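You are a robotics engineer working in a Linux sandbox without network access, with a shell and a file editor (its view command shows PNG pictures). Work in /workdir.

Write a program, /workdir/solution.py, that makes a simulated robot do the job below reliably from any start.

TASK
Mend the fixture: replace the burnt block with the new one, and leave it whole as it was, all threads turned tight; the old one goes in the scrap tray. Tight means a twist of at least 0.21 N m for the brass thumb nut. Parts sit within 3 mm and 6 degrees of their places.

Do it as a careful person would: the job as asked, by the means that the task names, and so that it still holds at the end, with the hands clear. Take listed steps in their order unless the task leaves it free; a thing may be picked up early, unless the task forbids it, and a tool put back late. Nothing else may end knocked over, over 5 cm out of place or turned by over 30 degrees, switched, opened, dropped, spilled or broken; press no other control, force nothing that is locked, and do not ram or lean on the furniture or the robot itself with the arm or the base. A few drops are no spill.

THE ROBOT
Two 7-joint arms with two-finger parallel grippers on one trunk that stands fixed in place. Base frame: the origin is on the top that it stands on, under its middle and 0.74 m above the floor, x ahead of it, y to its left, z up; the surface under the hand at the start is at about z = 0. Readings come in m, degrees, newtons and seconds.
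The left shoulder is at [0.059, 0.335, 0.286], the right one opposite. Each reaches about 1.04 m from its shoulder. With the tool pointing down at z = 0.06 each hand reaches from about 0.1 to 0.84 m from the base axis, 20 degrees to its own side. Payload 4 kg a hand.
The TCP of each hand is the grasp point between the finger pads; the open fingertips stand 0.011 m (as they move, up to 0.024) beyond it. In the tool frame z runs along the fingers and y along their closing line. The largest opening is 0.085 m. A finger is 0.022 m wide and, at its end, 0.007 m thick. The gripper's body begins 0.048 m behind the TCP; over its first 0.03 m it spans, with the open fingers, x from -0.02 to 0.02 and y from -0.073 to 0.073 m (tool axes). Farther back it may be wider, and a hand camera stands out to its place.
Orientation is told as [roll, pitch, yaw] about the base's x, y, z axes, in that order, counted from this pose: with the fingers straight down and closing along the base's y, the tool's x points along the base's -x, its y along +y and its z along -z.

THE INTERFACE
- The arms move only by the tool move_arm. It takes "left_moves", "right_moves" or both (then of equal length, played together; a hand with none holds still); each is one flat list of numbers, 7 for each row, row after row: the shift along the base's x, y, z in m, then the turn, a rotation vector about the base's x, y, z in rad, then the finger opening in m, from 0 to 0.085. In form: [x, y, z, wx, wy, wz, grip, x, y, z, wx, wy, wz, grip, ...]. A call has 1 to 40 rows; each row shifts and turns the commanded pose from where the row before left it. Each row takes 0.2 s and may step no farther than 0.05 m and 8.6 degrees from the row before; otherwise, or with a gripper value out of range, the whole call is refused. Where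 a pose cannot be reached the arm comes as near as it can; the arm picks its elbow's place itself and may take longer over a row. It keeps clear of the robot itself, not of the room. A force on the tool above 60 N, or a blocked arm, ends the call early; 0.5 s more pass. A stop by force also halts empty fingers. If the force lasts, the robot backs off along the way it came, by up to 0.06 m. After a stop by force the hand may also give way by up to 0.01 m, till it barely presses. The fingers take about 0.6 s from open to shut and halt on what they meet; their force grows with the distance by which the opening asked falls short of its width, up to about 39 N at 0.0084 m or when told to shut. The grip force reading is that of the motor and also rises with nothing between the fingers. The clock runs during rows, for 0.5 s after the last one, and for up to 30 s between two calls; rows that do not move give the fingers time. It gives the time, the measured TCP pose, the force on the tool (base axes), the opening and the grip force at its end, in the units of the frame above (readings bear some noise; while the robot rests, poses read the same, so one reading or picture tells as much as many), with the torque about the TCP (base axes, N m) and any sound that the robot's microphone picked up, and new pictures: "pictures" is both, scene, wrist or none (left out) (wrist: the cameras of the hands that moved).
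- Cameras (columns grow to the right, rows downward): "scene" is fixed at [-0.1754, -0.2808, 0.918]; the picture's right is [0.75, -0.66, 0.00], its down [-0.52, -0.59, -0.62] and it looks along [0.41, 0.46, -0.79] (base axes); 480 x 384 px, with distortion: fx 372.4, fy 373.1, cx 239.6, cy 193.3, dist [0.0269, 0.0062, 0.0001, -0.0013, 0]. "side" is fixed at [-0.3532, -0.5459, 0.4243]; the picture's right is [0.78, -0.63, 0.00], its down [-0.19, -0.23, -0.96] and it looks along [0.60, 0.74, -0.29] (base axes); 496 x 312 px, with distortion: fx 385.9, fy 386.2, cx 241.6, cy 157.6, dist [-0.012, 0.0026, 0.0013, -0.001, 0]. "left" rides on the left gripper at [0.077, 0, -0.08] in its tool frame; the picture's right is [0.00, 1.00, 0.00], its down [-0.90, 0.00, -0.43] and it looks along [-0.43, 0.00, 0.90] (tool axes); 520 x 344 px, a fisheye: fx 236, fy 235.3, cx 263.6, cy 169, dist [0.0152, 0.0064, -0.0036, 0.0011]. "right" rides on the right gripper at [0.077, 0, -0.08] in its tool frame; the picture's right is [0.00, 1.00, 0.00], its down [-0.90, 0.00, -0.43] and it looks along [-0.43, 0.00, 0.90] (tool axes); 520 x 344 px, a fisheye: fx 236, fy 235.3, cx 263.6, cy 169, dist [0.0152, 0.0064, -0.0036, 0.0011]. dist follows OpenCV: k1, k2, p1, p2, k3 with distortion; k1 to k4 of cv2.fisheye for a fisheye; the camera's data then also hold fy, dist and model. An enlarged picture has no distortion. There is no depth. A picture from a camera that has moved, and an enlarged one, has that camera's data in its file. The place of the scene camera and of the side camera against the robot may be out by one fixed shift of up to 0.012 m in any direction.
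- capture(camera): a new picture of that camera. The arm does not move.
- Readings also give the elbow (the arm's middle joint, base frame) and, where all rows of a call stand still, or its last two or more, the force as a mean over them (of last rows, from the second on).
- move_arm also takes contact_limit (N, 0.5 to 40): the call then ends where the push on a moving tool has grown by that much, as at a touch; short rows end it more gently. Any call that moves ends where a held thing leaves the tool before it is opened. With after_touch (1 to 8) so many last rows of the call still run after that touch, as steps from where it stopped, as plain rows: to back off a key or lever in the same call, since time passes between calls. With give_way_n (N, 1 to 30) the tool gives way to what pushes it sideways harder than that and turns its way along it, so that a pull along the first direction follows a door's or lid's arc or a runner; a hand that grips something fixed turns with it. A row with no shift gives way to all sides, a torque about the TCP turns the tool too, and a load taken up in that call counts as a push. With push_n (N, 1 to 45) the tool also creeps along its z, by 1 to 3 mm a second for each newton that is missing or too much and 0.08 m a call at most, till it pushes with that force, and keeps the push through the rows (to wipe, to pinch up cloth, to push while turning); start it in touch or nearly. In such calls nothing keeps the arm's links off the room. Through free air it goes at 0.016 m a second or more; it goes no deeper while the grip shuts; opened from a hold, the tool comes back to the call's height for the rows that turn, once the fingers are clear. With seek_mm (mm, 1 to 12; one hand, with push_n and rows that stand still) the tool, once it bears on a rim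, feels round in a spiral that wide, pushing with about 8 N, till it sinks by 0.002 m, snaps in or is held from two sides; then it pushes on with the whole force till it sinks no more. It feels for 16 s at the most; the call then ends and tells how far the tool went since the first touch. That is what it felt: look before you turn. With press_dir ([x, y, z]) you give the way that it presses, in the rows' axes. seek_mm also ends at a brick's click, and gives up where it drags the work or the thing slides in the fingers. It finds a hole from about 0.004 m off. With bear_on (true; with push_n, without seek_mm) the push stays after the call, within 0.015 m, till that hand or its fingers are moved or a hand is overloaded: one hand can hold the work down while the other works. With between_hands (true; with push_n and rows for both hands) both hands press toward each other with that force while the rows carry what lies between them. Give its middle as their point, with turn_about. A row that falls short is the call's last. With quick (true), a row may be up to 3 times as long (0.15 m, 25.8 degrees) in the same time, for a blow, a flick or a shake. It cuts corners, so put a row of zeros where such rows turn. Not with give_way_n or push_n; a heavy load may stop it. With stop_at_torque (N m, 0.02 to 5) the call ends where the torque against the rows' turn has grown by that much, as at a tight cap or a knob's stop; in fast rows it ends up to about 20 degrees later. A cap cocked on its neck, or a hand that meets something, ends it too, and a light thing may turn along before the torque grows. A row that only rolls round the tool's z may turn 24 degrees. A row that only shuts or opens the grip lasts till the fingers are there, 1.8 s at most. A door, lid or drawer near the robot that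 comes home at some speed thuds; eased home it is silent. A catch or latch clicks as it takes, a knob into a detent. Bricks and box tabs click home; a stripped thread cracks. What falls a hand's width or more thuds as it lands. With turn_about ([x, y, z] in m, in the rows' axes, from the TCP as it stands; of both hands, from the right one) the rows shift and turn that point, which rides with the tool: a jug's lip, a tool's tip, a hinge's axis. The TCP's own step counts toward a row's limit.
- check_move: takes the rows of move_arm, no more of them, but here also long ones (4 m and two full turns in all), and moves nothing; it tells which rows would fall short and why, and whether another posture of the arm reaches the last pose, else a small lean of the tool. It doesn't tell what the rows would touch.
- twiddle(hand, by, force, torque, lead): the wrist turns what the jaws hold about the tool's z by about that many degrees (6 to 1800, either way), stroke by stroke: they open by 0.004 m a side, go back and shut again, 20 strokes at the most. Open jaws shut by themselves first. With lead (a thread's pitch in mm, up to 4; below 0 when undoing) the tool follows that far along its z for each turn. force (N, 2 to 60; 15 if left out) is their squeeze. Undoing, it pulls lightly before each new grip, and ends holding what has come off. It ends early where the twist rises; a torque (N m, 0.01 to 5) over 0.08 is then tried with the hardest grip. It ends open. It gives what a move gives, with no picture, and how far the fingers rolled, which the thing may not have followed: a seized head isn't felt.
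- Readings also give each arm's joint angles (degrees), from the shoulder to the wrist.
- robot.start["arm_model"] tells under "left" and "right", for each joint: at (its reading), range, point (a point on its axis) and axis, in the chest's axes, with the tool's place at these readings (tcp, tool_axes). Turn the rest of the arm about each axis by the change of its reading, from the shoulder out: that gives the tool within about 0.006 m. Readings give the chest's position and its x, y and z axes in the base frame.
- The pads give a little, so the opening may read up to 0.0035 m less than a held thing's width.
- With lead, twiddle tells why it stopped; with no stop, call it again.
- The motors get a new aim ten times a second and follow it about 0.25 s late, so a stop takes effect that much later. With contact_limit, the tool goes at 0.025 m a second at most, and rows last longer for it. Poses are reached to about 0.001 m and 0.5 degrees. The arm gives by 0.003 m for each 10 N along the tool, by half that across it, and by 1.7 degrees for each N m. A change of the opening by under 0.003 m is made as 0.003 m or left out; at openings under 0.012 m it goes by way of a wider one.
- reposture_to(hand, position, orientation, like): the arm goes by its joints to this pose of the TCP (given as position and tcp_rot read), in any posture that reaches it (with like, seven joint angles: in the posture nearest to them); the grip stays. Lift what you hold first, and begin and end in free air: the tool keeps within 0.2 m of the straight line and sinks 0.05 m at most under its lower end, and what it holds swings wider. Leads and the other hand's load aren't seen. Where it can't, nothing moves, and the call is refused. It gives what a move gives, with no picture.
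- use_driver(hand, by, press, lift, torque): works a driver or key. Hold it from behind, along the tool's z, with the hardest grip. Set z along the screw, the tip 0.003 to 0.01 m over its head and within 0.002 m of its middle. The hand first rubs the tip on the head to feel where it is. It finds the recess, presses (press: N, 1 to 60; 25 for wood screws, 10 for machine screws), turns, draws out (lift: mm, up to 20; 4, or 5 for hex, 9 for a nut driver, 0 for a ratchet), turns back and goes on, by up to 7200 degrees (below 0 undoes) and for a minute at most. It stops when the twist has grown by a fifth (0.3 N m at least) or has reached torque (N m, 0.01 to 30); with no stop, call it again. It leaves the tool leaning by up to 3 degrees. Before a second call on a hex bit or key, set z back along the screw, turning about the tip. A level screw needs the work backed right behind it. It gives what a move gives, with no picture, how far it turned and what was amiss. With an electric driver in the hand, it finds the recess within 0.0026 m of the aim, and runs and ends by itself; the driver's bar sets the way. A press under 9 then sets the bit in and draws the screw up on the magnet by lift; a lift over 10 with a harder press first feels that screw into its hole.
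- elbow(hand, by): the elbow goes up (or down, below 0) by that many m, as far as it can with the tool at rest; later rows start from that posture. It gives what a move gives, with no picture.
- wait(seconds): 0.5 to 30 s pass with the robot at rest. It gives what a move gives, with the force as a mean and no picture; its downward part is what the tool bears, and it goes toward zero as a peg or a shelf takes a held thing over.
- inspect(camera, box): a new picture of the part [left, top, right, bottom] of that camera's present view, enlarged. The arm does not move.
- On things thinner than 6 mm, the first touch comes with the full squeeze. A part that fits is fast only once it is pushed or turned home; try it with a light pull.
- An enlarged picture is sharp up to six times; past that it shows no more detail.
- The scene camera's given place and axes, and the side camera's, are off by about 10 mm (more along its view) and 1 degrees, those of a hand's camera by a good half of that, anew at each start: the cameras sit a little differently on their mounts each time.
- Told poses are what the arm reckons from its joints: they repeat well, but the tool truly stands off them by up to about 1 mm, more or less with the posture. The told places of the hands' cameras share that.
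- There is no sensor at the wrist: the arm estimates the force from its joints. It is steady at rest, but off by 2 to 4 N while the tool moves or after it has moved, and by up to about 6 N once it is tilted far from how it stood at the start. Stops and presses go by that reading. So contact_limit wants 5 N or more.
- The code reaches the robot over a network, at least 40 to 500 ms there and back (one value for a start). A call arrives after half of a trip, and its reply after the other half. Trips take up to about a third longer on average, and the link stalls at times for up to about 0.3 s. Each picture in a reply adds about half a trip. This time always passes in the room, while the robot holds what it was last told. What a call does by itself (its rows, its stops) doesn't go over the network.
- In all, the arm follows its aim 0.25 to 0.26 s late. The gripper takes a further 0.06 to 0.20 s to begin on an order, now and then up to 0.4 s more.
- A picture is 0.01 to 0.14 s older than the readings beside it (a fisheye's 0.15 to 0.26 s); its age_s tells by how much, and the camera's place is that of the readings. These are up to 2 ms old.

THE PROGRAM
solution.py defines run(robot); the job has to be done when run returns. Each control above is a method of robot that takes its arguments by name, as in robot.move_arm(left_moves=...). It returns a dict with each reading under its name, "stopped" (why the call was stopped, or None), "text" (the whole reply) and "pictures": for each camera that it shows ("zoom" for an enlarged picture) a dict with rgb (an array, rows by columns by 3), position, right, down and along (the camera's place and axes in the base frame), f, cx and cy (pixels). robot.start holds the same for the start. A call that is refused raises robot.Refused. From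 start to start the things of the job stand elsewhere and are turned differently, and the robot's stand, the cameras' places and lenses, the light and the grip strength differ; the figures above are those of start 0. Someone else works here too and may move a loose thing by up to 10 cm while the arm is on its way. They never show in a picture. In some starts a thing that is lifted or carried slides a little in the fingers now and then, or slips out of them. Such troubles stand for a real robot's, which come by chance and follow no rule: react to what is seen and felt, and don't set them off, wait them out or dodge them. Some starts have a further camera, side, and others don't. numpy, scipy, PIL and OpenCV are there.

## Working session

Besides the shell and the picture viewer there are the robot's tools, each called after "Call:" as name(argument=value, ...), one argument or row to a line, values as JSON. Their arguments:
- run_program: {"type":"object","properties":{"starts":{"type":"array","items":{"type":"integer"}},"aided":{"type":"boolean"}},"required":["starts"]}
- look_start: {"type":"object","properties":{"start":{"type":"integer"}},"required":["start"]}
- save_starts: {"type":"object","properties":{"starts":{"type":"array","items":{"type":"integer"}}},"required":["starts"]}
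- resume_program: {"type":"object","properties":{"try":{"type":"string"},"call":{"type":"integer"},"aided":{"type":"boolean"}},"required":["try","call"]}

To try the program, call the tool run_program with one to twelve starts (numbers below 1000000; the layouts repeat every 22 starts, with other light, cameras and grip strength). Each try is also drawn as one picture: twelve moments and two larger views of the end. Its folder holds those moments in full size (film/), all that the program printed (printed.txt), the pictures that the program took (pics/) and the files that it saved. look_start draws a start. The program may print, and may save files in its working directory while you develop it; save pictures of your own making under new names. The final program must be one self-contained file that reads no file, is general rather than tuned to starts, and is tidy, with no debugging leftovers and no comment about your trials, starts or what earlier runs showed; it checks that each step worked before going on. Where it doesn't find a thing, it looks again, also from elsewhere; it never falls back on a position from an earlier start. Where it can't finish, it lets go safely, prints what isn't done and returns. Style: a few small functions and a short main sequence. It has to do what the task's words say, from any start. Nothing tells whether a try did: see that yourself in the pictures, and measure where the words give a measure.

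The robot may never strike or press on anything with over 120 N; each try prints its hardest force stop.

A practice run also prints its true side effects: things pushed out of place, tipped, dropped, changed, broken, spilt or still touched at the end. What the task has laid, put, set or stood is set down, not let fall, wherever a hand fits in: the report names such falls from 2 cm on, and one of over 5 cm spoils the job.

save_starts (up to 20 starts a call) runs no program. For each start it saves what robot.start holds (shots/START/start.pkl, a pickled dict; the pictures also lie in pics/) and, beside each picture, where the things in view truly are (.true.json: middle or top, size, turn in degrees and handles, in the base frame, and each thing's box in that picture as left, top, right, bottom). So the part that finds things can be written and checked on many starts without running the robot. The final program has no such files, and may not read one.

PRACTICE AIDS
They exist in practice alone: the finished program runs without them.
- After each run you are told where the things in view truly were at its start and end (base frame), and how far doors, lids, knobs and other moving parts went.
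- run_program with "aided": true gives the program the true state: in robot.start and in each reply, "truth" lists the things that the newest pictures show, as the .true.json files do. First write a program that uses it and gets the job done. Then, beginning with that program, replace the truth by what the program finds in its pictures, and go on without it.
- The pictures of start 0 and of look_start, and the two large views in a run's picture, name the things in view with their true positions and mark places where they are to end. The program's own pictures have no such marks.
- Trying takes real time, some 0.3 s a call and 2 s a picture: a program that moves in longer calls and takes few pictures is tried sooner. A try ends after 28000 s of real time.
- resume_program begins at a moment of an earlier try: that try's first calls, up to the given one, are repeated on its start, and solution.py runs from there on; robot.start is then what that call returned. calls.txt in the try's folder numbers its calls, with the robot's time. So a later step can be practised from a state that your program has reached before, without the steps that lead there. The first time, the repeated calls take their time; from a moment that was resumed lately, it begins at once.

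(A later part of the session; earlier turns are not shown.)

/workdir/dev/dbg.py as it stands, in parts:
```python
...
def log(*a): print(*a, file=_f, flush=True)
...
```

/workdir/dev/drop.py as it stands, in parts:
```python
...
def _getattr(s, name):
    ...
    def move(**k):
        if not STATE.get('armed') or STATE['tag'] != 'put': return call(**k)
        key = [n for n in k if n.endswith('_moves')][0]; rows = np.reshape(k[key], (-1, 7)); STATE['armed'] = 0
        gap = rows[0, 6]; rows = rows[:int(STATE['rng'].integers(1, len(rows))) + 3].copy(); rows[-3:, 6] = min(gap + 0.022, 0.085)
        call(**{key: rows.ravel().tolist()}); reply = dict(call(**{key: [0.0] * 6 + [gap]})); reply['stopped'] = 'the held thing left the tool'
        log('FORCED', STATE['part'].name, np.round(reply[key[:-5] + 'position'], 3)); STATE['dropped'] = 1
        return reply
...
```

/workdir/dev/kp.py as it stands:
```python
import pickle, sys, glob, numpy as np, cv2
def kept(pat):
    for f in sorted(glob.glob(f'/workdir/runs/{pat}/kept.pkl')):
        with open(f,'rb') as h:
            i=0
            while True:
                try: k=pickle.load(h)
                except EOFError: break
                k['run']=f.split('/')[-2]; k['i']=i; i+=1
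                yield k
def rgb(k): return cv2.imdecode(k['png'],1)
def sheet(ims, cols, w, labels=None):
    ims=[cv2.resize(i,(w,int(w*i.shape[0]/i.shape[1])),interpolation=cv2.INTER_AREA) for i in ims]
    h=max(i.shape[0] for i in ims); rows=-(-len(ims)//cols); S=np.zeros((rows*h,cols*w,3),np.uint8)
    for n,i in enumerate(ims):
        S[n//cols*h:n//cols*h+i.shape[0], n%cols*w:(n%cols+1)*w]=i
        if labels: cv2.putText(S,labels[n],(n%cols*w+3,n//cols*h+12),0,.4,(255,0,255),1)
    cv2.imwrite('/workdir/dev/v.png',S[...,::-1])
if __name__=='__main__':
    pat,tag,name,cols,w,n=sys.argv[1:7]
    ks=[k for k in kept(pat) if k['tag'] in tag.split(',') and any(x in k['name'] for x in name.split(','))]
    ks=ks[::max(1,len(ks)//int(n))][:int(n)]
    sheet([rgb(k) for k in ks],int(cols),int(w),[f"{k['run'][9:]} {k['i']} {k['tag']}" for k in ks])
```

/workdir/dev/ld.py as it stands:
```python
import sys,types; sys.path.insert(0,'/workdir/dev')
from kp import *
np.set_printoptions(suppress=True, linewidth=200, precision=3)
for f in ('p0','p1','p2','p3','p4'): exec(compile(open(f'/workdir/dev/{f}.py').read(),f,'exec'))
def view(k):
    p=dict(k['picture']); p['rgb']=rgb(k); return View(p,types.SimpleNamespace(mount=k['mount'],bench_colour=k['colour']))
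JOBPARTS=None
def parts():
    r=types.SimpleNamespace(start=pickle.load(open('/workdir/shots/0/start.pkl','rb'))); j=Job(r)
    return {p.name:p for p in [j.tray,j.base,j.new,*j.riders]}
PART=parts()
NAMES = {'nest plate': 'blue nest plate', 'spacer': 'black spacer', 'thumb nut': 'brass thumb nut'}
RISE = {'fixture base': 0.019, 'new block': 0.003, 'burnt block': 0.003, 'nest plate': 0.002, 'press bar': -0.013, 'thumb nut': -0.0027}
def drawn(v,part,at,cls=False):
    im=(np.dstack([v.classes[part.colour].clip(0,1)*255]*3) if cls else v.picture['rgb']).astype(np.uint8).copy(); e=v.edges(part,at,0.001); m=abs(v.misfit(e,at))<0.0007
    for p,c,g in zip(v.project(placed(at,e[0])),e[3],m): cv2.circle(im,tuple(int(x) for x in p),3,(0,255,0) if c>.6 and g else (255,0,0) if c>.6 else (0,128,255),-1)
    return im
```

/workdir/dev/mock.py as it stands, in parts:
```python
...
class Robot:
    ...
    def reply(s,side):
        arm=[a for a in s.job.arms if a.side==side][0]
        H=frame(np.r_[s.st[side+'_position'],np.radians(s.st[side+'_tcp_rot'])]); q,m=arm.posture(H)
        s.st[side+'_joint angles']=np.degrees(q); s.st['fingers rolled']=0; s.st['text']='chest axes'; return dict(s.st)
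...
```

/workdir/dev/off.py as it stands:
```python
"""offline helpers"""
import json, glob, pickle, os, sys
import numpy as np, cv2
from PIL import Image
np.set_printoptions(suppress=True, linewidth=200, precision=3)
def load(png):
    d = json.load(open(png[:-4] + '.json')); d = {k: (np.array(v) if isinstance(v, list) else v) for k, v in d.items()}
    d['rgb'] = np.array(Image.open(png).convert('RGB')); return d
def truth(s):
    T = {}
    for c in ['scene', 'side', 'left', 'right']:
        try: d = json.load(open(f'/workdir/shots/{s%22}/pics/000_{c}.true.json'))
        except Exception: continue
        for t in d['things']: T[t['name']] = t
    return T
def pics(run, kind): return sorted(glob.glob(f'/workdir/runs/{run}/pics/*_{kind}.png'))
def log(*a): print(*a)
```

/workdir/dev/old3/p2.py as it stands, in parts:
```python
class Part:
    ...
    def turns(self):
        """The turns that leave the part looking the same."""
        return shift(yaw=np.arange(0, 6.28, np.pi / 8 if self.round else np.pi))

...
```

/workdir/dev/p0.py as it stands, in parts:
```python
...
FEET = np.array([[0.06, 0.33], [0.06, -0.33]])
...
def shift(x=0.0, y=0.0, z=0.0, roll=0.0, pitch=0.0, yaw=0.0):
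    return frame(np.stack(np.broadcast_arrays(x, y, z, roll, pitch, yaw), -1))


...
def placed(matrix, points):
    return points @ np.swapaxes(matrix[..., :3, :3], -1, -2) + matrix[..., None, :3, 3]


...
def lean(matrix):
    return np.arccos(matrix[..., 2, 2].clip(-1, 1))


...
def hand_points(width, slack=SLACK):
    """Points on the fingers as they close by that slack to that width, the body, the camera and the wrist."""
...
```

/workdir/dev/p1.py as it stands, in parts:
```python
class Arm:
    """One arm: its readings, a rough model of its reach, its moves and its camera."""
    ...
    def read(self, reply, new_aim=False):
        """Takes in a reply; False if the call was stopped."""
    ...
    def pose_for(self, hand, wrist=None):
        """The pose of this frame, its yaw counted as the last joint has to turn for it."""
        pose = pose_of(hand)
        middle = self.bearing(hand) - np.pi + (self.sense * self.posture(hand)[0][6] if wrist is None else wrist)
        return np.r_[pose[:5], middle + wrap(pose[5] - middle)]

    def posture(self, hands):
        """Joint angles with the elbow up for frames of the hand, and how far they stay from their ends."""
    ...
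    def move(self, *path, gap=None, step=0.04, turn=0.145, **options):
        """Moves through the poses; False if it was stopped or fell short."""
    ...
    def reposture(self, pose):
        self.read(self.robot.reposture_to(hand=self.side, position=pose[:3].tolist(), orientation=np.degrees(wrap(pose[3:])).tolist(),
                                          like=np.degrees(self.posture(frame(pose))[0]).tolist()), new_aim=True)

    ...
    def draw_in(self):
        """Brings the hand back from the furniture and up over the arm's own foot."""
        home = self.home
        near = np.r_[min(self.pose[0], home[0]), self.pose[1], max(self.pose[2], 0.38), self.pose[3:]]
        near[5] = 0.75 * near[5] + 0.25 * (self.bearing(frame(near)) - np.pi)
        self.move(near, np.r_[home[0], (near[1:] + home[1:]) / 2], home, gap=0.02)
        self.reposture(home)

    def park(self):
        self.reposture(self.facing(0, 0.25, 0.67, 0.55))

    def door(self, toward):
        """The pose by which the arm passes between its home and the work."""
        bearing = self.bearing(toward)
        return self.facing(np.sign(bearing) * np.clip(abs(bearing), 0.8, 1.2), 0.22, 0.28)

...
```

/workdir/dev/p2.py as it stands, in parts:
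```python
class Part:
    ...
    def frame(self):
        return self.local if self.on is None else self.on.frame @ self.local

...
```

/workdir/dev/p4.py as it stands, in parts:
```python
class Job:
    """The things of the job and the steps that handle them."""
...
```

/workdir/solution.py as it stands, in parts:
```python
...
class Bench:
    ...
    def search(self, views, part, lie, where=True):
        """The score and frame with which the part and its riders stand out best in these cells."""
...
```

```bash
cd /workdir; cat > dev/firststop.sh <<'E'
#!/bin/bash
# firststop.sh run: the first stop of each series of stops on the way
python3 - "$@" <<'P'
import sys,re
for run in sys.argv[1:]:
    L=open(f'/workdir/runs/{run}/log.txt').read().split('\n'); last=-99
    for i,l in enumerate(L):
        if l.startswith('TROUBLE the arm was stopped') and not L[i-1].startswith('FORCED') and 'left the tool' not in L[i-1]:
            if i-last>25:
                plan=[x for x in L[max(0,i-25):i] if x.startswith(('plan','=='))][-1:]
                print(run[-7:],i,*plan,'\n    ',re.sub(r' +',' ',L[i-1]).replace('[ ','[').replace('out of reach, approached as far as the arm can','OOR').replace('(1 is at the shoulder)','')[:260])
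            last=i
P
E
chmod +x dev/firststop.sh; dev/firststop.sh 026_start31 026_start35 026_start37 026_start54
```

```text
start31 36 plan 816 left from [ 0.11 -0.2   0.03  0.    0.   -1.14] to [ 0.24 -0.13  0.03  0.    0.    0.26] 
      l 28 88.3 [120.4 -182.7 206.5] [0. -0.2 82. ] F [-0.8 0.1 -0.3] T -0.05 o 85.1 0.0 q [76 34 -13 80 8 67 9] left hand OOR: row 11 (row 11: the arm would meet the other arm; short by 0.0 m and 6.0 degrees)
start31 1325 plan 598 right from [ 0.3  -0.44  0.03  0.    0.79 -2.35] to [ 0.3  -0.46  0.03  0.   -0.79  0.79] 
      r 1092 1724.2 [305.7 -432.1 120.9] [0.2 0.6 -103.7] F [-0.2 0.4 -0.1] T -0.2 o 32.4 0.0 q [-155 -75 -63 133 -60 99 -170] stopped in row 33 (right hand): the arm was blocked (forearm on something outside) the right forearm leant on something, up to 80 N hardes
start31 1385 plan 598 right from [ 0.15 -0.4   0.03  0.   -0.79  2.35] to [ 0.31 -0.46  0.03 -0.    0.79  1.57] 
      r 1135 1829.0 [299.8 -437.3 117.3] [-3.3 26.2 83. ] F [-0.2 1. -1.3] T -0.12 o 18.7 31.1 q [133 -70 78 143 65 108 167] hardest press of base, trunk or arm so far: 49 N
start31 1423 plan 582 right from [ 0.3  -0.46  0.03 -0.   -0.79  0.79] to [ 0.31 -0.45  0.03 -0.    0.79  1.57] 
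      r 1159 1887.3 [257.9 -448.9 241.2] [-1.1 0.1 -41.3] F [-0.5 -0.4 0.1] T -0.17 o 18.4 31.8 q [138 6 174 125 0 61 175] right hand OOR: row 1 (row 1: joint 3, 7 at its end ; short by 0.003 m and 5.0 degrees) hardest press of base, trunk or arm so far: 49 N
start31 1454 plan 598 right from [ 0.29 -0.47  0.03  0.   -0.52  0.79] to [ 0.29 -0.48  0.02 -0.    1.05  1.57] 
      r 1182 1939.8 [290. -419. 141.8] [-0.1 0.2 80.5] F [-0.4 -0.5 0.1] T -0.3 o 18.4 31.3 q [119 -88 46 136 54 118 175] right hand OOR: row 4 (row 4: joint 6, 7 at its end ; short by 0.002 m and 4.0 degrees) hardest press of base, trunk or arm so far: 49 N
start31 1754 plan 224 right from [ 0.24 -0.13  0.03  0.    0.    0.26] to [ 0.31 -0.11  0.03  0.    0.    0.26] 
      r 1338 2164.8 [253.1 -134.7 135. ] [2. 0.8 -106.4] F [-1.5 0.3 -0.1] T -0.07 o 54.4 0.1 q [171 -65 72 134 62 86 -54] stopped in row 12 (right hand): the arm was blocked (upper arm on something outside) the right upper arm leant on something, up to 80 N hardes
start31 1787 plan 224 right from [ 0.24 -0.13  0.03  0.    0.    0.3 ] to [ 0.31 -0.11  0.03  0.    0.    0.26] 
      r 1359 2194.5 [248.7 -137.4 123.4] [1.4 0.2 -98.6] F [-1.8 -0.4 0.1] T -0.3 o 54.4 0.0 q [170 -62 77 136 62 80 -44] stopped in row 13 (right hand): the arm was blocked (upper arm on something outside) the right upper arm leant on something, up to 77 N hardest
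start35 39 plan 390 left from [ 0.1  -0.18  0.03  0.    0.   -1.74] to [ 0.15 -0.08  0.03  0.    0.   -2.36] 
      l 34 98.0 [96.2 -172.1 198. ] [0.2 0. -62.1] F [-0.5 0.7 0.2] T 0.12 o 85.0 0.1 q [118 40 56 86 -34 73 -176] left hand OOR: row 10 (row 10: the arm would meet the robot's body; short by 0.002 m and 5.0 degrees)
start35 1333 plan 224 right from [ 0.3  -0.34  0.03  0.    0.79 -1.96] to [ 0.31 -0.43  0.03  0.   -0.79 -1.57] 
      r 1128 2002.7 [301.2 -329.8 114.1] [3.3 23.1 -101.6] F [-1.2 0.1 -1. ] T -0.14 o 32.4 0.1 q [26 63 107 144 -57 101 -163] stopped in row 6 (right hand): the arm was blocked (forearm on something outside) the right forearm leant on something, up to 59 N hardest
start35 1704 plan 8 right from [ 0.16  0.15  0.09 -0.71 -0.    1.75] to [ 0.06  0.11  0.03  0.    0.   -1.57] 
      r 1374 2529.2 [127.7 139.2 184.8] [-32.3 0. 81.2] F [-2. -2. -0.8] T 0.17 o 65.9 0.1 q [-75 -36 -168 89 27 66 152] right hand OOR: row 18 (row 18: the arm would meet the robot's body; short by 0.002 m and 3.0 degrees) hardest press of base, trunk or arm so fa
start35 1752 plan 8 right from [ 0.17  0.09  0.09 -0.69  0.2   1.58] to [ 0.09  0.09  0.03 -0.    0.26  1.83] 
      r 1407 2615.3 [140.2 65. 182.6] [-39.6 10.6 79.5] F [-2.1 -2.4 0. ] T 0.32 o 65.9 0.0 q [-77 -36 -175 95 32 75 149] right hand OOR: row 30 (row 30: the arm would meet the robot's body; short by 0.007 m and 4.0 degrees) hardest press of base, trunk or arm so f
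start37 736 plan 206 right from [0.04 0.17 0.03 0.   0.   0.79] to [-0.01  0.17  0.03  0.    0.    0.79] 
      r 691 1300.4 [34.8 173.1 167.9] [0.1 -0.1 -116.8] F [1.4 -1.3 -0.9] T 0.01 o 34.4 0.1 q [90 34 -5 86 3 60 -32] right hand OOR: row 1 (row 1: the arm would meet the other arm; short by 0.001 m and 8.0 degrees)
start37 1250 plan 68 right from [ 0.32 -0.21  0.03  0.   -0.79  1.57] to [ 0.31 -0.45  0.02 -0.    0.79  1.57] 
      r 1088 2157.7 [310.6 -389.9 142.9] [-0.1 1.6 86.3] F [0.3 -0.2 -1.3] T 0.02 o 26.0 37.8 q [-50 87 -130 132 59 118 175] right hand OOR: row 2 (row 2: joint 6, 7 at its end ; short by 0.005 m and 4.0 degrees)
start37 1335 plan 16 right from [ 0.31 -0.2   0.03  0.    0.   -2.76] to [ 0.22  0.09  0.16  0.    0.   -2.03] 
      r 1151 2310.3 [273.5 -78.3 113.4] [-0.3 -0.1 -140.6] F [-0.2 -1.9 -0.7] T -0.03 o 26.0 37.0 q [175 -54 94 126 60 67 -74] right hand OOR: row 8 (row 8: joint 1 at its end ; short by 0.012 m and 2.0 degrees)
start54 701 == find thumb nut 856.2 
      l 650 880.3 [33.4 178.6 199.8] [0.9 0.4 50.5] F [-1. 0. 1.] T 0.01 o 85.2 0.1 q [0 -40 -48 139 -31 74 99] stopped in row 19 (left hand): the arm was blocked (forearm on something outside) the left forearm leant on something, up to 65 N hardest press of base, 
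start54 1402 plan 107 left from [ 0.1  -0.1   0.03  0.    0.    2.83] to [-0.04 -0.2   0.03  0.    0.   -2.75] 
      l 1187 1807.3 [22.6 -157.1 66.9] [-0.3 0.3 -173.2] F [0. -2.2 5.8] T -0.02 o 18.3 39.6 q [-75 -42 -159 96 -19 46 -82] left hand OOR: row 10 (row 10: the arm would meet the robot's body; short by 0.011 m and 5.0 degrees) hardest press of base, trunk or arm so 
start54 1436 plan 200 left from [-0.02 -0.2   0.03  0.   -0.52 -2.75] to [-0.02 -0.19  0.02 -0.    1.05  0.39] 
      l 1209 1854.0 [-21.9 -217. 52.5] [46.3 -59.3 146.6] F [-0.7 -3.5 3. ] T -0.69 o 18.3 38.7 q [-100 -69 -155 92 -89 93 3] stopped in row 14 (left hand): the arm was blocked the left wrist leant on something, up to 19 N hardest press of base, trunk or arm so far
start54 1865 plan 40 left from [ 0.2  -0.08  0.09  0.    0.26  1.87] to [0.   0.12 0.04 0.   0.26 3.07] 
      l 1545 2532.8 [65.6 101. 137.1] [-0.1 7.1 176.4] F [-0.3 0.8 2.5] T -0.07 o 39.9 38.5 q [-19 -34 -86 137 -38 49 -37] stopped in row 22 (left hand): the arm was blocked the left forearm leant on something, up to 42 N hardest press of base, trunk or arm so far:
start54 1999 plan 1492 left from [ 0.22  0.32  0.03 -0.    0.79  1.58] to [ 0.21  0.29  0.03  0.   -0.79  1.83] 
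      l 1643 2752.6 [222.7 321.1 142.9] [-0.2 37. 90.2] F [-0.6 -2.5 3.2] T 0.01 o 85.2 0.0 q [-175 -53 -88 140 -40 94 -145] left hand OOR: row 15 (row 15: joint 1 at its end ; short by 0.007 m and 3.0 degrees) hardest press of base, trunk or arm so far: 64 N
```

```bash
cd /workdir; grep -l check_move runs/*/calls.txt | head -3; cat > dev/swing.py <<'E'
exec(open('/workdir/dev/ld.py').read())
import re,glob
r=types.SimpleNamespace(start=pickle.load(open('/workdir/shots/0/start.pkl','rb'))); J=Job(r); ARM={'l':J.arms[0],'r':J.arms[1]}
rows=[]
for d in sorted(glob.glob('/workdir/runs/02[5-9]_*/log.txt')):
    bad=False
    for l in open(d):
        m=re.match(r'   ([lr]) (\d+) [\d.]+ \[(.*?)\] \[(.*?)\] F .* q \[(.*?)\]',l)
        if not m: continue
        p,o,q=(np.array(m[i].split(),float) for i in (3,4,5)); a=ARM[m[1]]
        H=frame(np.r_[p/1000,np.radians(o)]); qm,e=a.posture(H); Q=np.radians(q)
        R=Rotation.from_euler('ZYZ',[Q[0],Q[1],Q[2]]); n=R.apply([0,1,0])  # elbow axis
        rows.append([*np.degrees(qm),*q,np.degrees(np.arcsin(n[2])),np.degrees(lean(H)),int(d.split('start')[1].split('/')[0]),int(m[2])])
A=np.array(rows); np.save('/tmp/swing.npy',A); sw=abs(A[:,14])
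for name,col,edges in (('j7',6,[0,60,100,120,130,140,150,160,170,180]),('j6',5,[0,10,20,30,60,80,90,100,110,130]),('j5',4,[0,20,40,60,80,100]),('j4',3,[0,40,80,120,130,135,140,150])):
    print(name,[(e,int(k.sum()),*np.percentile(sw[k],[50,95]).round().astype(int).tolist()) for e,f in zip(edges,edges[1:]) for k in [(abs(A[:,col])>=e)&(abs(A[:,col])<f)] if k.any()])
E
python3 dev/swing.py
```

```text
runs/008_start0/calls.txt
runs/011_start1/calls.txt
runs/011_start13/calls.txt
j7 [(0, 15081, 6, 29), (60, 3226, 6, 31), (100, 2314, 9, 50), (120, 1114, 13, 47), (130, 1268, 6, 55), (140, 231, 5, 58), (150, 213, 17, 49), (160, 108, 30, 60), (170, 36, 33, 56)]
j6 [(0, 35, 6, 25), (10, 425, 10, 59), (20, 458, 8, 36), (30, 18413, 6, 32), (60, 3499, 20, 35), (80, 497, 12, 36), (90, 8, 16, 48), (100, 256, 0, 8)]
j5 [(0, 23197, 7, 33), (20, 220, 17, 62), (40, 94, 21, 65), (60, 76, 28, 61), (80, 4, 18, 21)]
j4 [(0, 476, 12, 21), (40, 1410, 20, 45), (80, 14545, 8, 33), (120, 2845, 9, 24), (130, 1141, 4, 43), (135, 2512, 1, 37), (140, 662, 1, 51)]
```

```bash
cd /workdir; python3 - <<'E'
import pickle,numpy as np
s=pickle.load(open('shots/0/start.pkl','rb')); m=s['arm_model']['right']
for k in m: print(k,np.round(m[k],3).tolist())
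E
grep -h -o "would meet [a-z' ]*" runs/0*/log.txt | sort | uniq -c
```

```text
at [51.53, 25.45, 2.11, 74.57, -0.92, 79.98, 130.57]
range [[-175.0, 175.0], [-126.0, 126.0], [-175.0, 175.0], [2.0, 145.0], [-175.0, 175.0], [-117.0, 117.0], [-175.0, 175.0]]
point [[0.06, -0.33, -0.128], [0.064, -0.333, 0.0], [0.125, -0.266, 0.19], [0.177, -0.192, 0.38], [0.305, -0.032, 0.344], [0.373, 0.048, 0.325], [0.373, 0.048, 0.158]]
axis [[0.0, 0.0, 1.0], [-0.783, 0.622, 0.0], [-0.267, -0.336, -0.903], [-0.762, 0.648, -0.016], [-0.64, -0.748, 0.174], [-0.76, 0.65, 0.0], [-0.0, -0.0, 1.0]]
     46 would meet the other arm
     40 would meet the robot's bodyTraceback (most recent call last):
  File "<stdin>", line 3, in <module>
    return _wrapfunc(a, 'round', decimals=decimals, out=out)
    return _wrapit(obj, method, *args, **kwds)
    result = getattr(arr, method)(*args, **kwds)
numpy._core._exceptions._UFuncOutputCastingError: Cannot cast ufunc 'multiply' output from dtype('float64') to dtype('bool') with casting rule 'same_kind'
```

View /workdir/runs/026_start41/film.png

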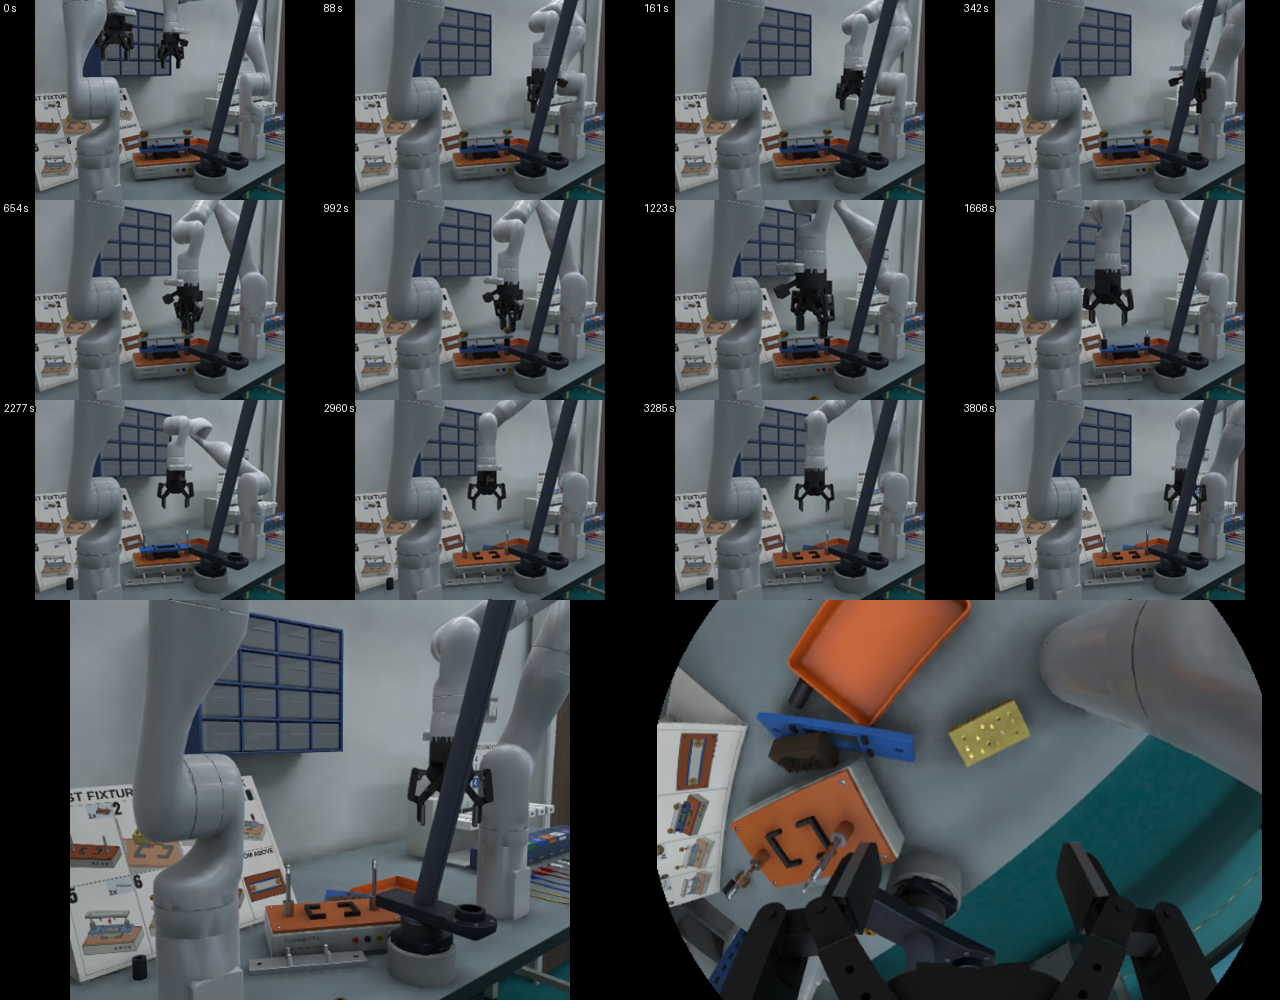

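```bash
cd /workdir; grep -n -A6 "check_move" runs/011_start13/solution.py | head -40; grep -h "elbow" runs/*/calls.txt | head -3; python3 - <<'E'
import pickle,numpy as np
for i in range(22):
    try: s=pickle.load(open(f'shots/{i}/start.pkl','rb'))
    except: continue
    print(i,np.round(s['pictures']['scene']['position'],2),end=' | ')
E
python3 - <<'E'
import sys; sys.path.insert(0,'/workdir/dev')
from off import *
print()
for i in range(22):
    T=truth(i); print(i,*[(n[:4],np.round(T[n].get('centre',T[n].get('top'))[:2],2).tolist(),round(T[n]['yaw'])) for n in ('fixture base','new block','scrap tray') if n in T])
E
```

```text
134:        text = self.robot.check_move(**{self.side + '_moves': sum(rows, [])})['text']
135-        if 'fall short' in text: log('   check', self.side, path[-1].round(3), text[:150]) #DBG
136-        return 'fall short' not in text
137-
138-    def route(self, goal, start=None):
139-        """Up, across and down to the goal."""
140-        start, goal = self.aim if start is None else start, self.unwound(goal)
11 63.6 s elbow
12 66.5 s elbow
3 5.3 s elbow
0 [-0.18 -0.28  0.92] | 1 [-0.65  0.45  0.7 ] | 2 [-0.76  1.38  1.1 ] | 3 [-0.34  1.01  0.42] | 4 [-0.36  1.41  1.33] | 5 [ 0.39 -0.74  0.48] | 6 [-0.9  0.7  1.1] | 7 [-0.15 -0.53  0.84] | 8 [-0.28  0.77  0.87] | 9 [-0.11 -0.45  0.95] | 10 [0.76 0.76 0.94] | 11 [0.7  0.37 0.79] | 12 [-0.44 -0.55  1.03] | 13 [-0.12  0.35  0.87] | 14 [-0.32 -0.75  1.  ] | 15 [-0.19 -0.42  0.84] | 16 [-0.24 -0.42  0.74] | 17 [-0.42 -0.34  0.66] | 18 [-0.35  1.56  1.22] | 19 [-0.5   0.66  0.98] | 20 [-0.55  0.57  0.86] | 21 [-0.17 -0.41  0.8 ] | 
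0 ('fixt', [0.22, 0.25], -114) ('new ', [0.06, -0.1], -37) ('scra', [0.24, -0.16], -90)
1 ('fixt', [0.21, -0.04], -87) ('new ', [0.02, -0.14], 172) ('scra', [0.24, -0.31], -90)
2 ('fixt', [0.15, 0.57], -79) ('new ', [0.29, 0.42], 60) ('scra', [0.1, 0.17], 96)
3 ('fixt', [0.19, 0.59], -98) ('new ', [0.07, 0.14], -179) ('scra', [0.24, 0.19], -90)
4 ('fixt', [0.2, 0.58], -125) ('new ', [0.04, 0.2], 77) ('scra', [0.22, 0.3], -86)
5 ('fixt', [0.24, 0.04], -105) ('new ', [0.02, -0.13], 79) ('scra', [0.24, -0.21], -90)
6 ('fixt', [0.19, 0.06], -93) ('new ', [-0.04, -0.11], 103) ('scra', [0.15, -0.19], -94)
7 ('fixt', [0.26, 0.05], -89) ('new ', [-0.01, -0.16], 99) ('scra', [0.24, -0.31], -90)
8 ('fixt', [0.23, -0.03], -95) ('new ', [-0.0, -0.22], -71) ('scra', [0.24, -0.31], -90)
9 ('fixt', [0.15, 0.12], -81) ('new ', [0.11, -0.19], -65) ('scra', [0.24, -0.26], -90)
10 ('fixt', [0.2, -0.09], 107) ('new ', [-0.01, -0.13], 168) ('scra', [0.02, 0.16], 90)
11 ('fixt', [0.19, -0.12], 59) ('new ', [0.16, 0.1], 140) ('scra', [0.02, 0.16], 90)
12 ('fixt', [0.2, 0.11], -101) ('new ', [0.01, -0.13], 63) ('scra', [0.18, -0.16], -90)
13 ('fixt', [0.22, 0.12], -80) ('new ', [0.1, -0.18], -103) ('scra', [0.24, -0.21], -90)
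14 ('fixt', [0.25, 0.06], -77) ('new ', [0.06, -0.14], 133) ('scra', [0.24, -0.31], -90)
15 ('fixt', [0.18, 0.14], -49) ('new ', [0.07, -0.2], -117) ('scra', [0.22, -0.12], 69)
16 ('fixt', [0.16, 0.15], -96) ('new ', [0.01, -0.2], -84) ('scra', [0.28, -0.12], -94)
17 ('fixt', [0.22, 0.13], -109) ('new ', [0.08, -0.21], -135) ('scra', [0.24, -0.21], -90)
18 ('fixt', [0.15, 0.59], -141) ('new ', [0.01, 0.21], -127) ('scra', [0.18, 0.14], -90)
19 ('fixt', [0.17, 0.03], -119) ('new ', [0.08, -0.21], -110) ('scra', [0.24, -0.21], -90)
20 ('fixt', [0.16, 0.08], -108) ('new ', [0.08, -0.14], -40) ('scra', [0.24, -0.26], -90)
21 ('fixt', [0.27, 0.14], -87) ('new ', [0.03, -0.16], -26) ('scra', [0.24, -0.21], -90)
```

```bash
cd /workdir; cat > dev/meet.py <<'E'
exec(open('/workdir/dev/ld.py').read())
import re,glob
seen=set()
for d in sorted(glob.glob('/workdir/runs/0*/log.txt')):
    for l in open(d):
        m=re.match(r'   ([lr]) .*?\[(.*?)\] \[(.*?)\] F .* o ([\d.]+) .*q \[(.*?)\].*would meet the ([a-z\']*)',l)
        if not m: continue
        p,o,q=(np.array(m[i].split(),float) for i in (2,3,5)); H=frame(np.r_[p/1000,np.radians(o)])
        key=(d,*(p/30).round(),round(o[2]/20))
        if key in seen: continue
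        seen.add(key); pts=placed(H,hand_points(float(m[4])/1000,0))
        foot=FEET[1 if m[1]=='l' else 0]; dist=norm(pts[:,:2]-foot,axis=1); i=dist.argmin()
        print(d[14:25],m[1],m[6],p.round(),o.round(),q.astype(int),'other',round(dist[i]*1000),pts[i].round(3),'mast',round(norm(pts[:,:2],axis=1).min()*1000))
E
python3 dev/meet.py | sed 's/  */ /g; s/\[ /[/g; s/\. / /g'; cat dev/kin.py | head -50; grep -B1 -A1 elbow runs/*/printed.txt | head
```

```text
014_start10 l other [21 -200 112.] [-0 0 -201.] [93 41 -2 84 2 55 -74] other 67 [0.017 -0.279 0.156] mast 124
016_start10 l other [10 -200 113.] [0 0 -201.] [98 41 4 85 -4 55 -71] other 76 [0.005 -0.278 0.157] mast 122
016_start10 l other [192 -328 80.] [0 0 -403.] [67 67 -38 43 36 78 130] other 67 [0.11 -0.285 0.146] mast 275
016_start10 l other [187 -350 103.] [-0 -0 -315.] [74 67 -24 34 22 82 48] other 59 [0.117 -0.314 0.147] mast 318
016_start12 r other [75 174 115.] [0 0 -90.] [80 39 -12 90 10 52 -6] other 53 [0.063 0.277 0.181] mast 129
016_start8/ l other [124 -220 121.] [0 0 -246.] [72 45 -20 78 16 60 -30] other 58 [0.065 -0.272 0.165] mast 192
024_start1/ l robot's [36 -88 34.] [-0 0 -7.] [80 40 -19 111 23 32 73] other 164 [0.051 -0.166 0.078] mast 24
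024_start10 l other [152 -217 139.] [0 -0 13.] [67 44 -25 77 19 63 73] other 67 [0.057 -0.263 0.205] mast 186
024_start7/ l robot's [177 259 200.] [0 0 130.] [124 38 143 143 -23 71 83] other 522 [0.225 0.165 0.266] mast 235
026_start31 l other [120 -183 206.] [0 -0 82.] [76 34 -13 80 8 67 9] other 53 [0.082 -0.282 0.272] mast 157
026_start31 l robot's [90 -172 194.] [0 0 -63.] [118 40 54 86 -33 72 -176] other 99 [0.068 -0.231 0.549] mast 91
026_start31 r robot's [222 -384 268.] [-0 0 68.] [103 -60 36 129 31 103 172] other 671 [0.161 -0.333 0.312] mast 370
026_start35 l other [108 -176 207.] [0 0 84.] [79 32 -9 82 5 66 8] other 56 [0.073 -0.275 0.274] mast 147
026_start35 l robot's [96 -172 198.] [0 0 -62.] [118 40 56 86 -34 73 -176] other 101 [0.077 -0.23 0.553] mast 94
026_start35 l robot's [98 -179 192.] [0 -0 -62.] [117 41 55 85 -34 72 -175] other 96 [0.079 -0.236 0.427] mast 101
026_start35 r robot's [128 139 185.] [-32 0 81.] [-75 -36 -168 89 27 66 152] other 119 [0.034 0.214 0.35 ] mast 73
026_start35 r robot's [99 126 184.] [17 -5 -90.] [-65 -35 -145 90 -2 63 7] other 96 [0.068 0.234 0.235] mast 89
026_start35 r robot's [116 142 184.] [32 -0 -80.] [-71 -31 -167 99 33 54 -19] other 91 [0.073 0.24 0.245] mast 62
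026_start35 r robot's [115 142 147.] [33 -0 -79.] [-76 -34 -175 102 40 51 -27] other 92 [0.081 0.241 0.215] mast 60
026_start35 r robot's [140 65 183.] [-40 11 80.] [-77 -36 -175 95 32 75 149] other 153 [0.003 0.188 0.395] mast 59
026_start35 r robot's [136 80 200.] [-40 9 83.] [-76 -34 -175 94 34 75 151] other 157 [0.015 0.179 0.385] mast 60
026_start35 r robot's [118 97 192.] [-29 -7 57.] [-71 -34 -161 91 18 69 134] other 139 [0.004 0.203 0.427] mast 37
026_start35 r robot's [148 81 186.] [-39 9 87.] [-74 -35 -171 97 34 69 154] other 160 [0.024 0.175 0.372] mast 58
026_start35 r robot's [149 102 192.] [-36 -9 64.] [-73 -35 -165 93 28 68 133] other 141 [0.021 0.194 0.377] mast 58
026_start35 r robot's [132 126 191.] [-37 -4 85.] [-76 -33 -175 97 39 64 142] other 151 [0.018 0.185 0.35 ] mast 68
026_start35 r robot's [209 122 184.] [30 -10 -67.] [-58 -37 -129 102 4 43 34] other 140 [0.125 0.206 0.215] mast 47
026_start37 r other [35 173 168.] [0 -0 -117.] [90 34 -5 86 3 60 -32] other 54 [0.06 0.276 0.233] mast 118
026_start54 l robot's [-75 -145 200.] [-0 0 125.] [-74 -30 -175 86 -3 64 -46] other 126 [-0.015 -0.229 0.266] mast 87
026_start54 l robot's [23 -157 67.] [-0 0 -173.] [-75 -42 -159 96 -19 46 -82] other 101 [0.043 -0.23 0.111] mast 84
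026_start54 l robot's [-53 -182 90.] [0 -0 84.] [-78 -42 -175 87 -4 52 -1] other 108 [-0.039 -0.287 0.156] mast 132
026_start54 l robot's [-17 -156 77.] [0 -12 -158.] [-72 -41 -150 101 -44 47 -76] other 115 [0.02 -0.222 0.12 ] mast 76
026_start54 l robot's [-23 -158 106.] [3 -4 146.] [-71 -39 -156 93 -25 53 -40] other 94 [0.054 -0.236 0.166] mast 83
import numpy as np, pickle
from scipy.spatial.transform import Rotation as Rot
R0=np.diag([-1.,1,-1])
def rot(a,t):
    K=np.array([[0,-a[2],a[1]],[a[2],0,-a[0]],[-a[1],a[0],0]])
    return np.eye(3)+np.sin(t)*K+(1-np.cos(t))*K@K
class Kin:
    def __init__(s,st,h):
        m=st['arm_model'][h]; c=np.array(st['chest position'])
        s.at=np.radians(m['at']); s.P=np.array(m['point'])+c; s.A=np.array(m['axis']); s.A/=np.linalg.norm(s.A,axis=1)[:,None]
        s.tcp=np.array(m['tcp'])+c; s.R=np.array(m['tool_axes']).T; s.lim=np.radians(m['range'])
    def fk(s,q):
        R=np.eye(3); t=np.zeros(3); P=[];A=[]
        for i in range(7):
            P.append(R@s.P[i]+t); A.append(R@s.A[i])
            r=rot(s.A[i],q[i]-s.at[i]); t=t+R@(s.P[i]-r@s.P[i]); R=R@r
        return R@s.tcp+t,R@s.R,np.array(P),np.array(A)
    def jac(s,q):
        p,R,P,A=s.fk(q)
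        return p,R,np.vstack([np.cross(A,p-P).T,A.T])
    def step(s,q,p1,R1):
        for _ in range(6):
            p,R,J=s.jac(q)
            e=np.r_[p1-p,Rot.from_matrix(R1@R.T).as_rotvec()]
            q=q+np.linalg.pinv(J)@e
        return q
if __name__=='__main__':
    np.set_printoptions(precision=1,suppress=True)
    st=pickle.load(open('shots/0/start.pkl','rb'))
    k=Kin(st,'right')
    for q0,d,qq in [([48.4, 48.3, -52.6, 81.2, 39.3, 70.0, 140.7],-270,[107.3, 47.5, 59.6, 84.4, -42.1, 72.0, -67.2]),([107.3, 47.5, 59.6, 84.4, -42.1, 72.0, -67.2],270,[43.5, 55.7, -68.6, 81.0, 52.2, 77.9, 132.4]),([59.8, 70.1, -67.5, 35.4, 60.7, 93.6, 153.8],-290,[85.0, 62.6, 43.3, 38.0, -37.9, 87.9, -104.0])]:
        q=np.radians(q0); p,R,P,A=k.fk(q); print(p*1000,P[3]*1000)
        for a in np.linspace(0,d,31)[1:]:
            q=k.step(q,p,rot([0,0,1],np.radians(a))@R)
        print(np.degrees(q),qq)
    q=np.radians([51.5, 25.4, 2.1, 74.6, -0.9, 80.0, 130.6]); p,R,P,A=k.fk(q)
    for p1,y,qq in [([0.25,0.1,0.3],66,[56.6, 23.6, -14.5, 78.9, 5.9, 78.2, 174.8]),([0.19,0.181,0.2],66,[66.7, 35.5, -15.5, 78.4, 9.7, 67.3, 162.7])]:
        p,R,_,_=k.fk(q); w=Rot.from_matrix(rot([0,0,1],np.radians(y))@R0@R.T).as_rotvec()
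        for a in np.linspace(0,1,11)[1:]:
            q=k.step(q,p+a*(np.array(p1)-p),Rot.from_rotvec(a*w).as_matrix()@R)
        print(np.degrees(q),qq); q=np.radians(qq)
runs/003_start0/printed.txt-left_joint angles: [-3.2, -10.1, 1.4, 102.2, 0.2, 88.0, -175.3]
runs/003_start0/printed.txt:left_elbow: [-0.0137, 0.331, 0.6999]
runs/003_start0/printed.txt-right_position: [0.3731, 0.048, 0.3015]
--
runs/003_start0/printed.txt-right_joint angles: [51.5, 25.5, 2.1, 74.6, -0.9, 80.0, 130.6]
runs/003_start0/printed.txt:right_elbow: [0.177, -0.192, 0.6662]
runs/003_start0/printed.txt-left joints allow a turn about the tool's z of: [360.0, 0.0]
--
runs/003_start0/printed.txt-left_joint angles: [6.3, -14.7, -14.8, 129.2, -3.8, 65.1, -175.2]
runs/003_start0/printed.txt:left_elbow: [-0.0471, 0.3471, 0.6918]
```

```bash
cd /workdir; cat > dev/exp_meet.py <<'E'

import re
np.set_printoptions(suppress=True, linewidth=200, precision=3)
def run(robot):
    f = open('log.txt', 'w'); log = lambda *a: print(*a, file=f, flush=True)
    L, R = Arm(robot, 'left'), Arm(robot, 'right')
    for a in (L, R): a.draw_in()
    for a in (L, R): a.park()
    def check(a, start, end, gap=0.054, n=30):
        a.gap = gap
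        poses = np.vstack([np.linspace(a.aim, start, 7), np.linspace(start, end, n + 1)[1:]]); turns = Rotation.from_euler('xyz', poses[:, 3:])
        rows = np.c_[np.diff(poses[:, :3], axis=0), (turns[1:] * turns[:-1].inv()).as_rotvec(), np.full(len(poses) - 1, gap)]
        text = robot.check_move(**{a.side + '_moves': rows.ravel().tolist()})['text']
        m = re.search(r'row (\d+): ([^;(]*)', text)
        return (poses[int(m[1])], int(m[1]), m[2]) if m else (None, 0, text[:60])
    for a, other in ((L, FEET[1]), (R, FEET[0])):
        s = np.sign(other[1])
        a.reposture(a.home); a.reposture(a.door(shift(0.2, 0.1 * s)))
        a.reposture(a.pose_for(shift(0.22, 0.1 * s, 0.22, yaw=s * np.pi / 2 + np.pi)))
        log(a.side, np.degrees(a.joints))
        log(robot.check_move(**{a.side + '_moves': [-0.05, 0.05 * s, 0, 0, 0, 0, 0.05] * 6})['text'][:700])
        for z in (0.02, 0.07, 0.13, 0.2):
            for bearing in (0, 45, 90, 115):
                out = []
                for turn in (0, 90, -90, 180):
                    b = -s * np.radians(bearing); d = np.array([np.cos(b), np.sin(b)])
                    start = a.pose_for(shift(*(other + 0.21 * d), z, yaw=b + np.radians(turn))); end = start.copy(); end[:2] = other + 0.06 * d
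                    if abs(a.posture(frame(start))[0][6]) > 2.7: out.append('-'); continue
                    p, row, why = check(a, start, end)
                    out.append(f"{norm(p[:2] - other) * 1000:.0f}({norm(placed(frame(p), hand_points(0.054, 0))[:, :2] - other, axis=1).min() * 1000:.0f}){'' if 'other arm' in why else why[-8:]}{'!' * (row < 8)}" if row else why)
                log('col', a.side, z, bearing, out)
        for z in (0.03, 0.2):
            for y in (-0.1, 0, 0.1, 0.15, 0.2):
                start = a.pose_for(shift(0.18, y * s, z, yaw=np.pi)); end = start.copy(); end[0] = -0.12
                p, row, why = check(a, start, end); log('mast', a.side, z, y, None if p is None else p[0].round(3), why)
        for yaw in (1.7, -3.4, 1.7):
            a.move(a.aim + [0, 0, 0, 0, 0, yaw]); log('turned', np.degrees(a.joints), np.degrees(a.posture(a.frame)[0]), a.reply['time'], a.pose)
            r = robot.elbow(hand=a.side, by=0.3); a.read(r); log('elbow', np.degrees(a.joints), r['time'], r['stopped'], a.pose, [l for l in r['text'].split('\n') if not l.startswith(('left_', 'right_', 'chest'))])
        r = robot.elbow(hand=a.side, by=0.3); a.read(r); log('elbow again', np.degrees(a.joints), r['time'], r['stopped'])
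        a.move(a.aim, a.aim); log('still', a.pose, a.aim)
        a.move(a.door(a.frame)); a.reposture(a.home); a.park()
E
cp solution.py dev/keep_solution.py; cat dev/p0.py dev/p1.py dev/p2.py dev/exp_meet.py > solution.py; python3 -m py_compile solution.py
```

```text
(no output)
```

Call:
run_program(
  starts=[19],
  aided=true,
)

```text
start 19: the program ran to its end; ended at 115 s after 168 calls; force stops 0; side effects: none; picture: runs/027_start19/film.png
truly, at the start (base frame, m): fixture base middle [0.167, 0.029, 0.071], turned -119.0 degrees; new block middle [0.08, -0.208, 0.015], turned -110.0 degrees; blue nest plate middle [0.167, 0.029, 0.083], turned -119.0 degrees; black spacer middle [0.204, 0.095, 0.1], turned -119.0 degrees; black spacer middle [0.131, -0.037, 0.1], turned -119.0 degrees; press bar middle [0.167, 0.029, 0.112], turned -119.0 degrees; brass thumb nut middle [0.204, 0.095, 0.133], turned -119.0 degrees; brass thumb nut middle [0.131, -0.037, 0.133], turned -119.0 degrees; burnt block middle [0.167, 0.029, 0.067], turned -119.0 degrees; scrap tray top [0.235, -0.21, 0.004], turned -90.0 degrees; bottom right small parts cabinet drawer middle [0.565, -0.245, 0.339], slid to 0.0 (shut 0.0, open 0.125); third right small parts cabinet drawer middle [0.565, -0.245, 0.412], slid to 0.0 (shut 0.0, open 0.125); bottom third small parts cabinet drawer middle [0.565, -0.148, 0.339], slid to 0.0 (shut 0.0, open 0.125); third third small parts cabinet drawer middle [0.565, -0.148, 0.412], slid to 0.0 (shut 0.0, open 0.125); second right small parts cabinet drawer middle [0.565, -0.245, 0.485], slid to 0.0 (shut 0.0, open 0.125); second third small parts cabinet drawer middle [0.565, -0.148, 0.485], slid to 0.0 (shut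 0.0, open 0.125)
truly, at the end (base frame, m): fixture base middle [0.167, 0.029, 0.071], turned -119.0 degrees; new block middle [0.08, -0.208, 0.015], turned -110.0 degrees; blue nest plate middle [0.167, 0.029, 0.083], turned -119.0 degrees; black spacer middle [0.204, 0.095, 0.1], turned -119.0 degrees; black spacer middle [0.131, -0.037, 0.1], turned -119.0 degrees; press bar middle [0.167, 0.029, 0.112], turned -119.0 degrees; brass thumb nut middle [0.204, 0.095, 0.133], turned -119.0 degrees; brass thumb nut middle [0.131, -0.037, 0.133], turned -119.0 degrees; burnt block middle [0.167, 0.029, 0.067], turned -119.0 degrees; scrap tray top [0.235, -0.21, 0.004], turned -90.0 degrees; top right small parts cabinet drawer middle [0.565, -0.245, 0.558], slid to 0.0 (shut 0.0, open 0.125); second right small parts cabinet drawer middle [0.565, -0.245, 0.485], slid to 0.0 (shut 0.0, open 0.125); top third small parts cabinet drawer middle [0.565, -0.148, 0.558], slid to 0.0 (shut 0.0, open 0.125); second third small parts cabinet drawer middle [0.565, -0.148, 0.485], slid to 0.0 (shut 0.0, open 0.125); third right small parts cabinet drawer middle [0.565, -0.245, 0.412], slid to 0.0 (shut 0.0, open 0.125); top second small parts cabinet drawer middle [0.565, -0.051, 0.558], slid to 0.0 (shut 0.0, open 0.125)
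truly, parts that move: bottom right small parts cabinet drawer slides from 0 (shut) to 125 (open) mm: 0 at the start, 0 to 0 on the way, 0 at the end; third right small parts cabinet drawer slides from 0 (shut) to 125 (open) mm: 0 at the start, 0 to 0 on the way, 0 at the end; bottom third small parts cabinet drawer slides from 0 (shut) to 125 (open) mm: 0 at the start, 0 to 0 on the way, 0 at the end; third third small parts cabinet drawer slides from 0 (shut) to 125 (open) mm: 0 at the start, 0 to 0 on the way, 0 at the end; second right small parts cabinet drawer slides from 0 (shut) to 125 (open) mm: 0 at the start, 0 to 0 on the way, 0 at the end; second third small parts cabinet drawer slides from 0 (shut) to 125 (open) mm: 0 at the start, 0 to 0 on the way, 0 at the end; top right small parts cabinet drawer slides from 0 (shut) to 125 (open) mm: 0 at the start, 0 to 0 on the way, 0 at the end; top third small parts cabinet drawer slides from 0 (shut) to 125 (open) mm: 0 at the start, 0 to 0 on the way, 0 at the end
```

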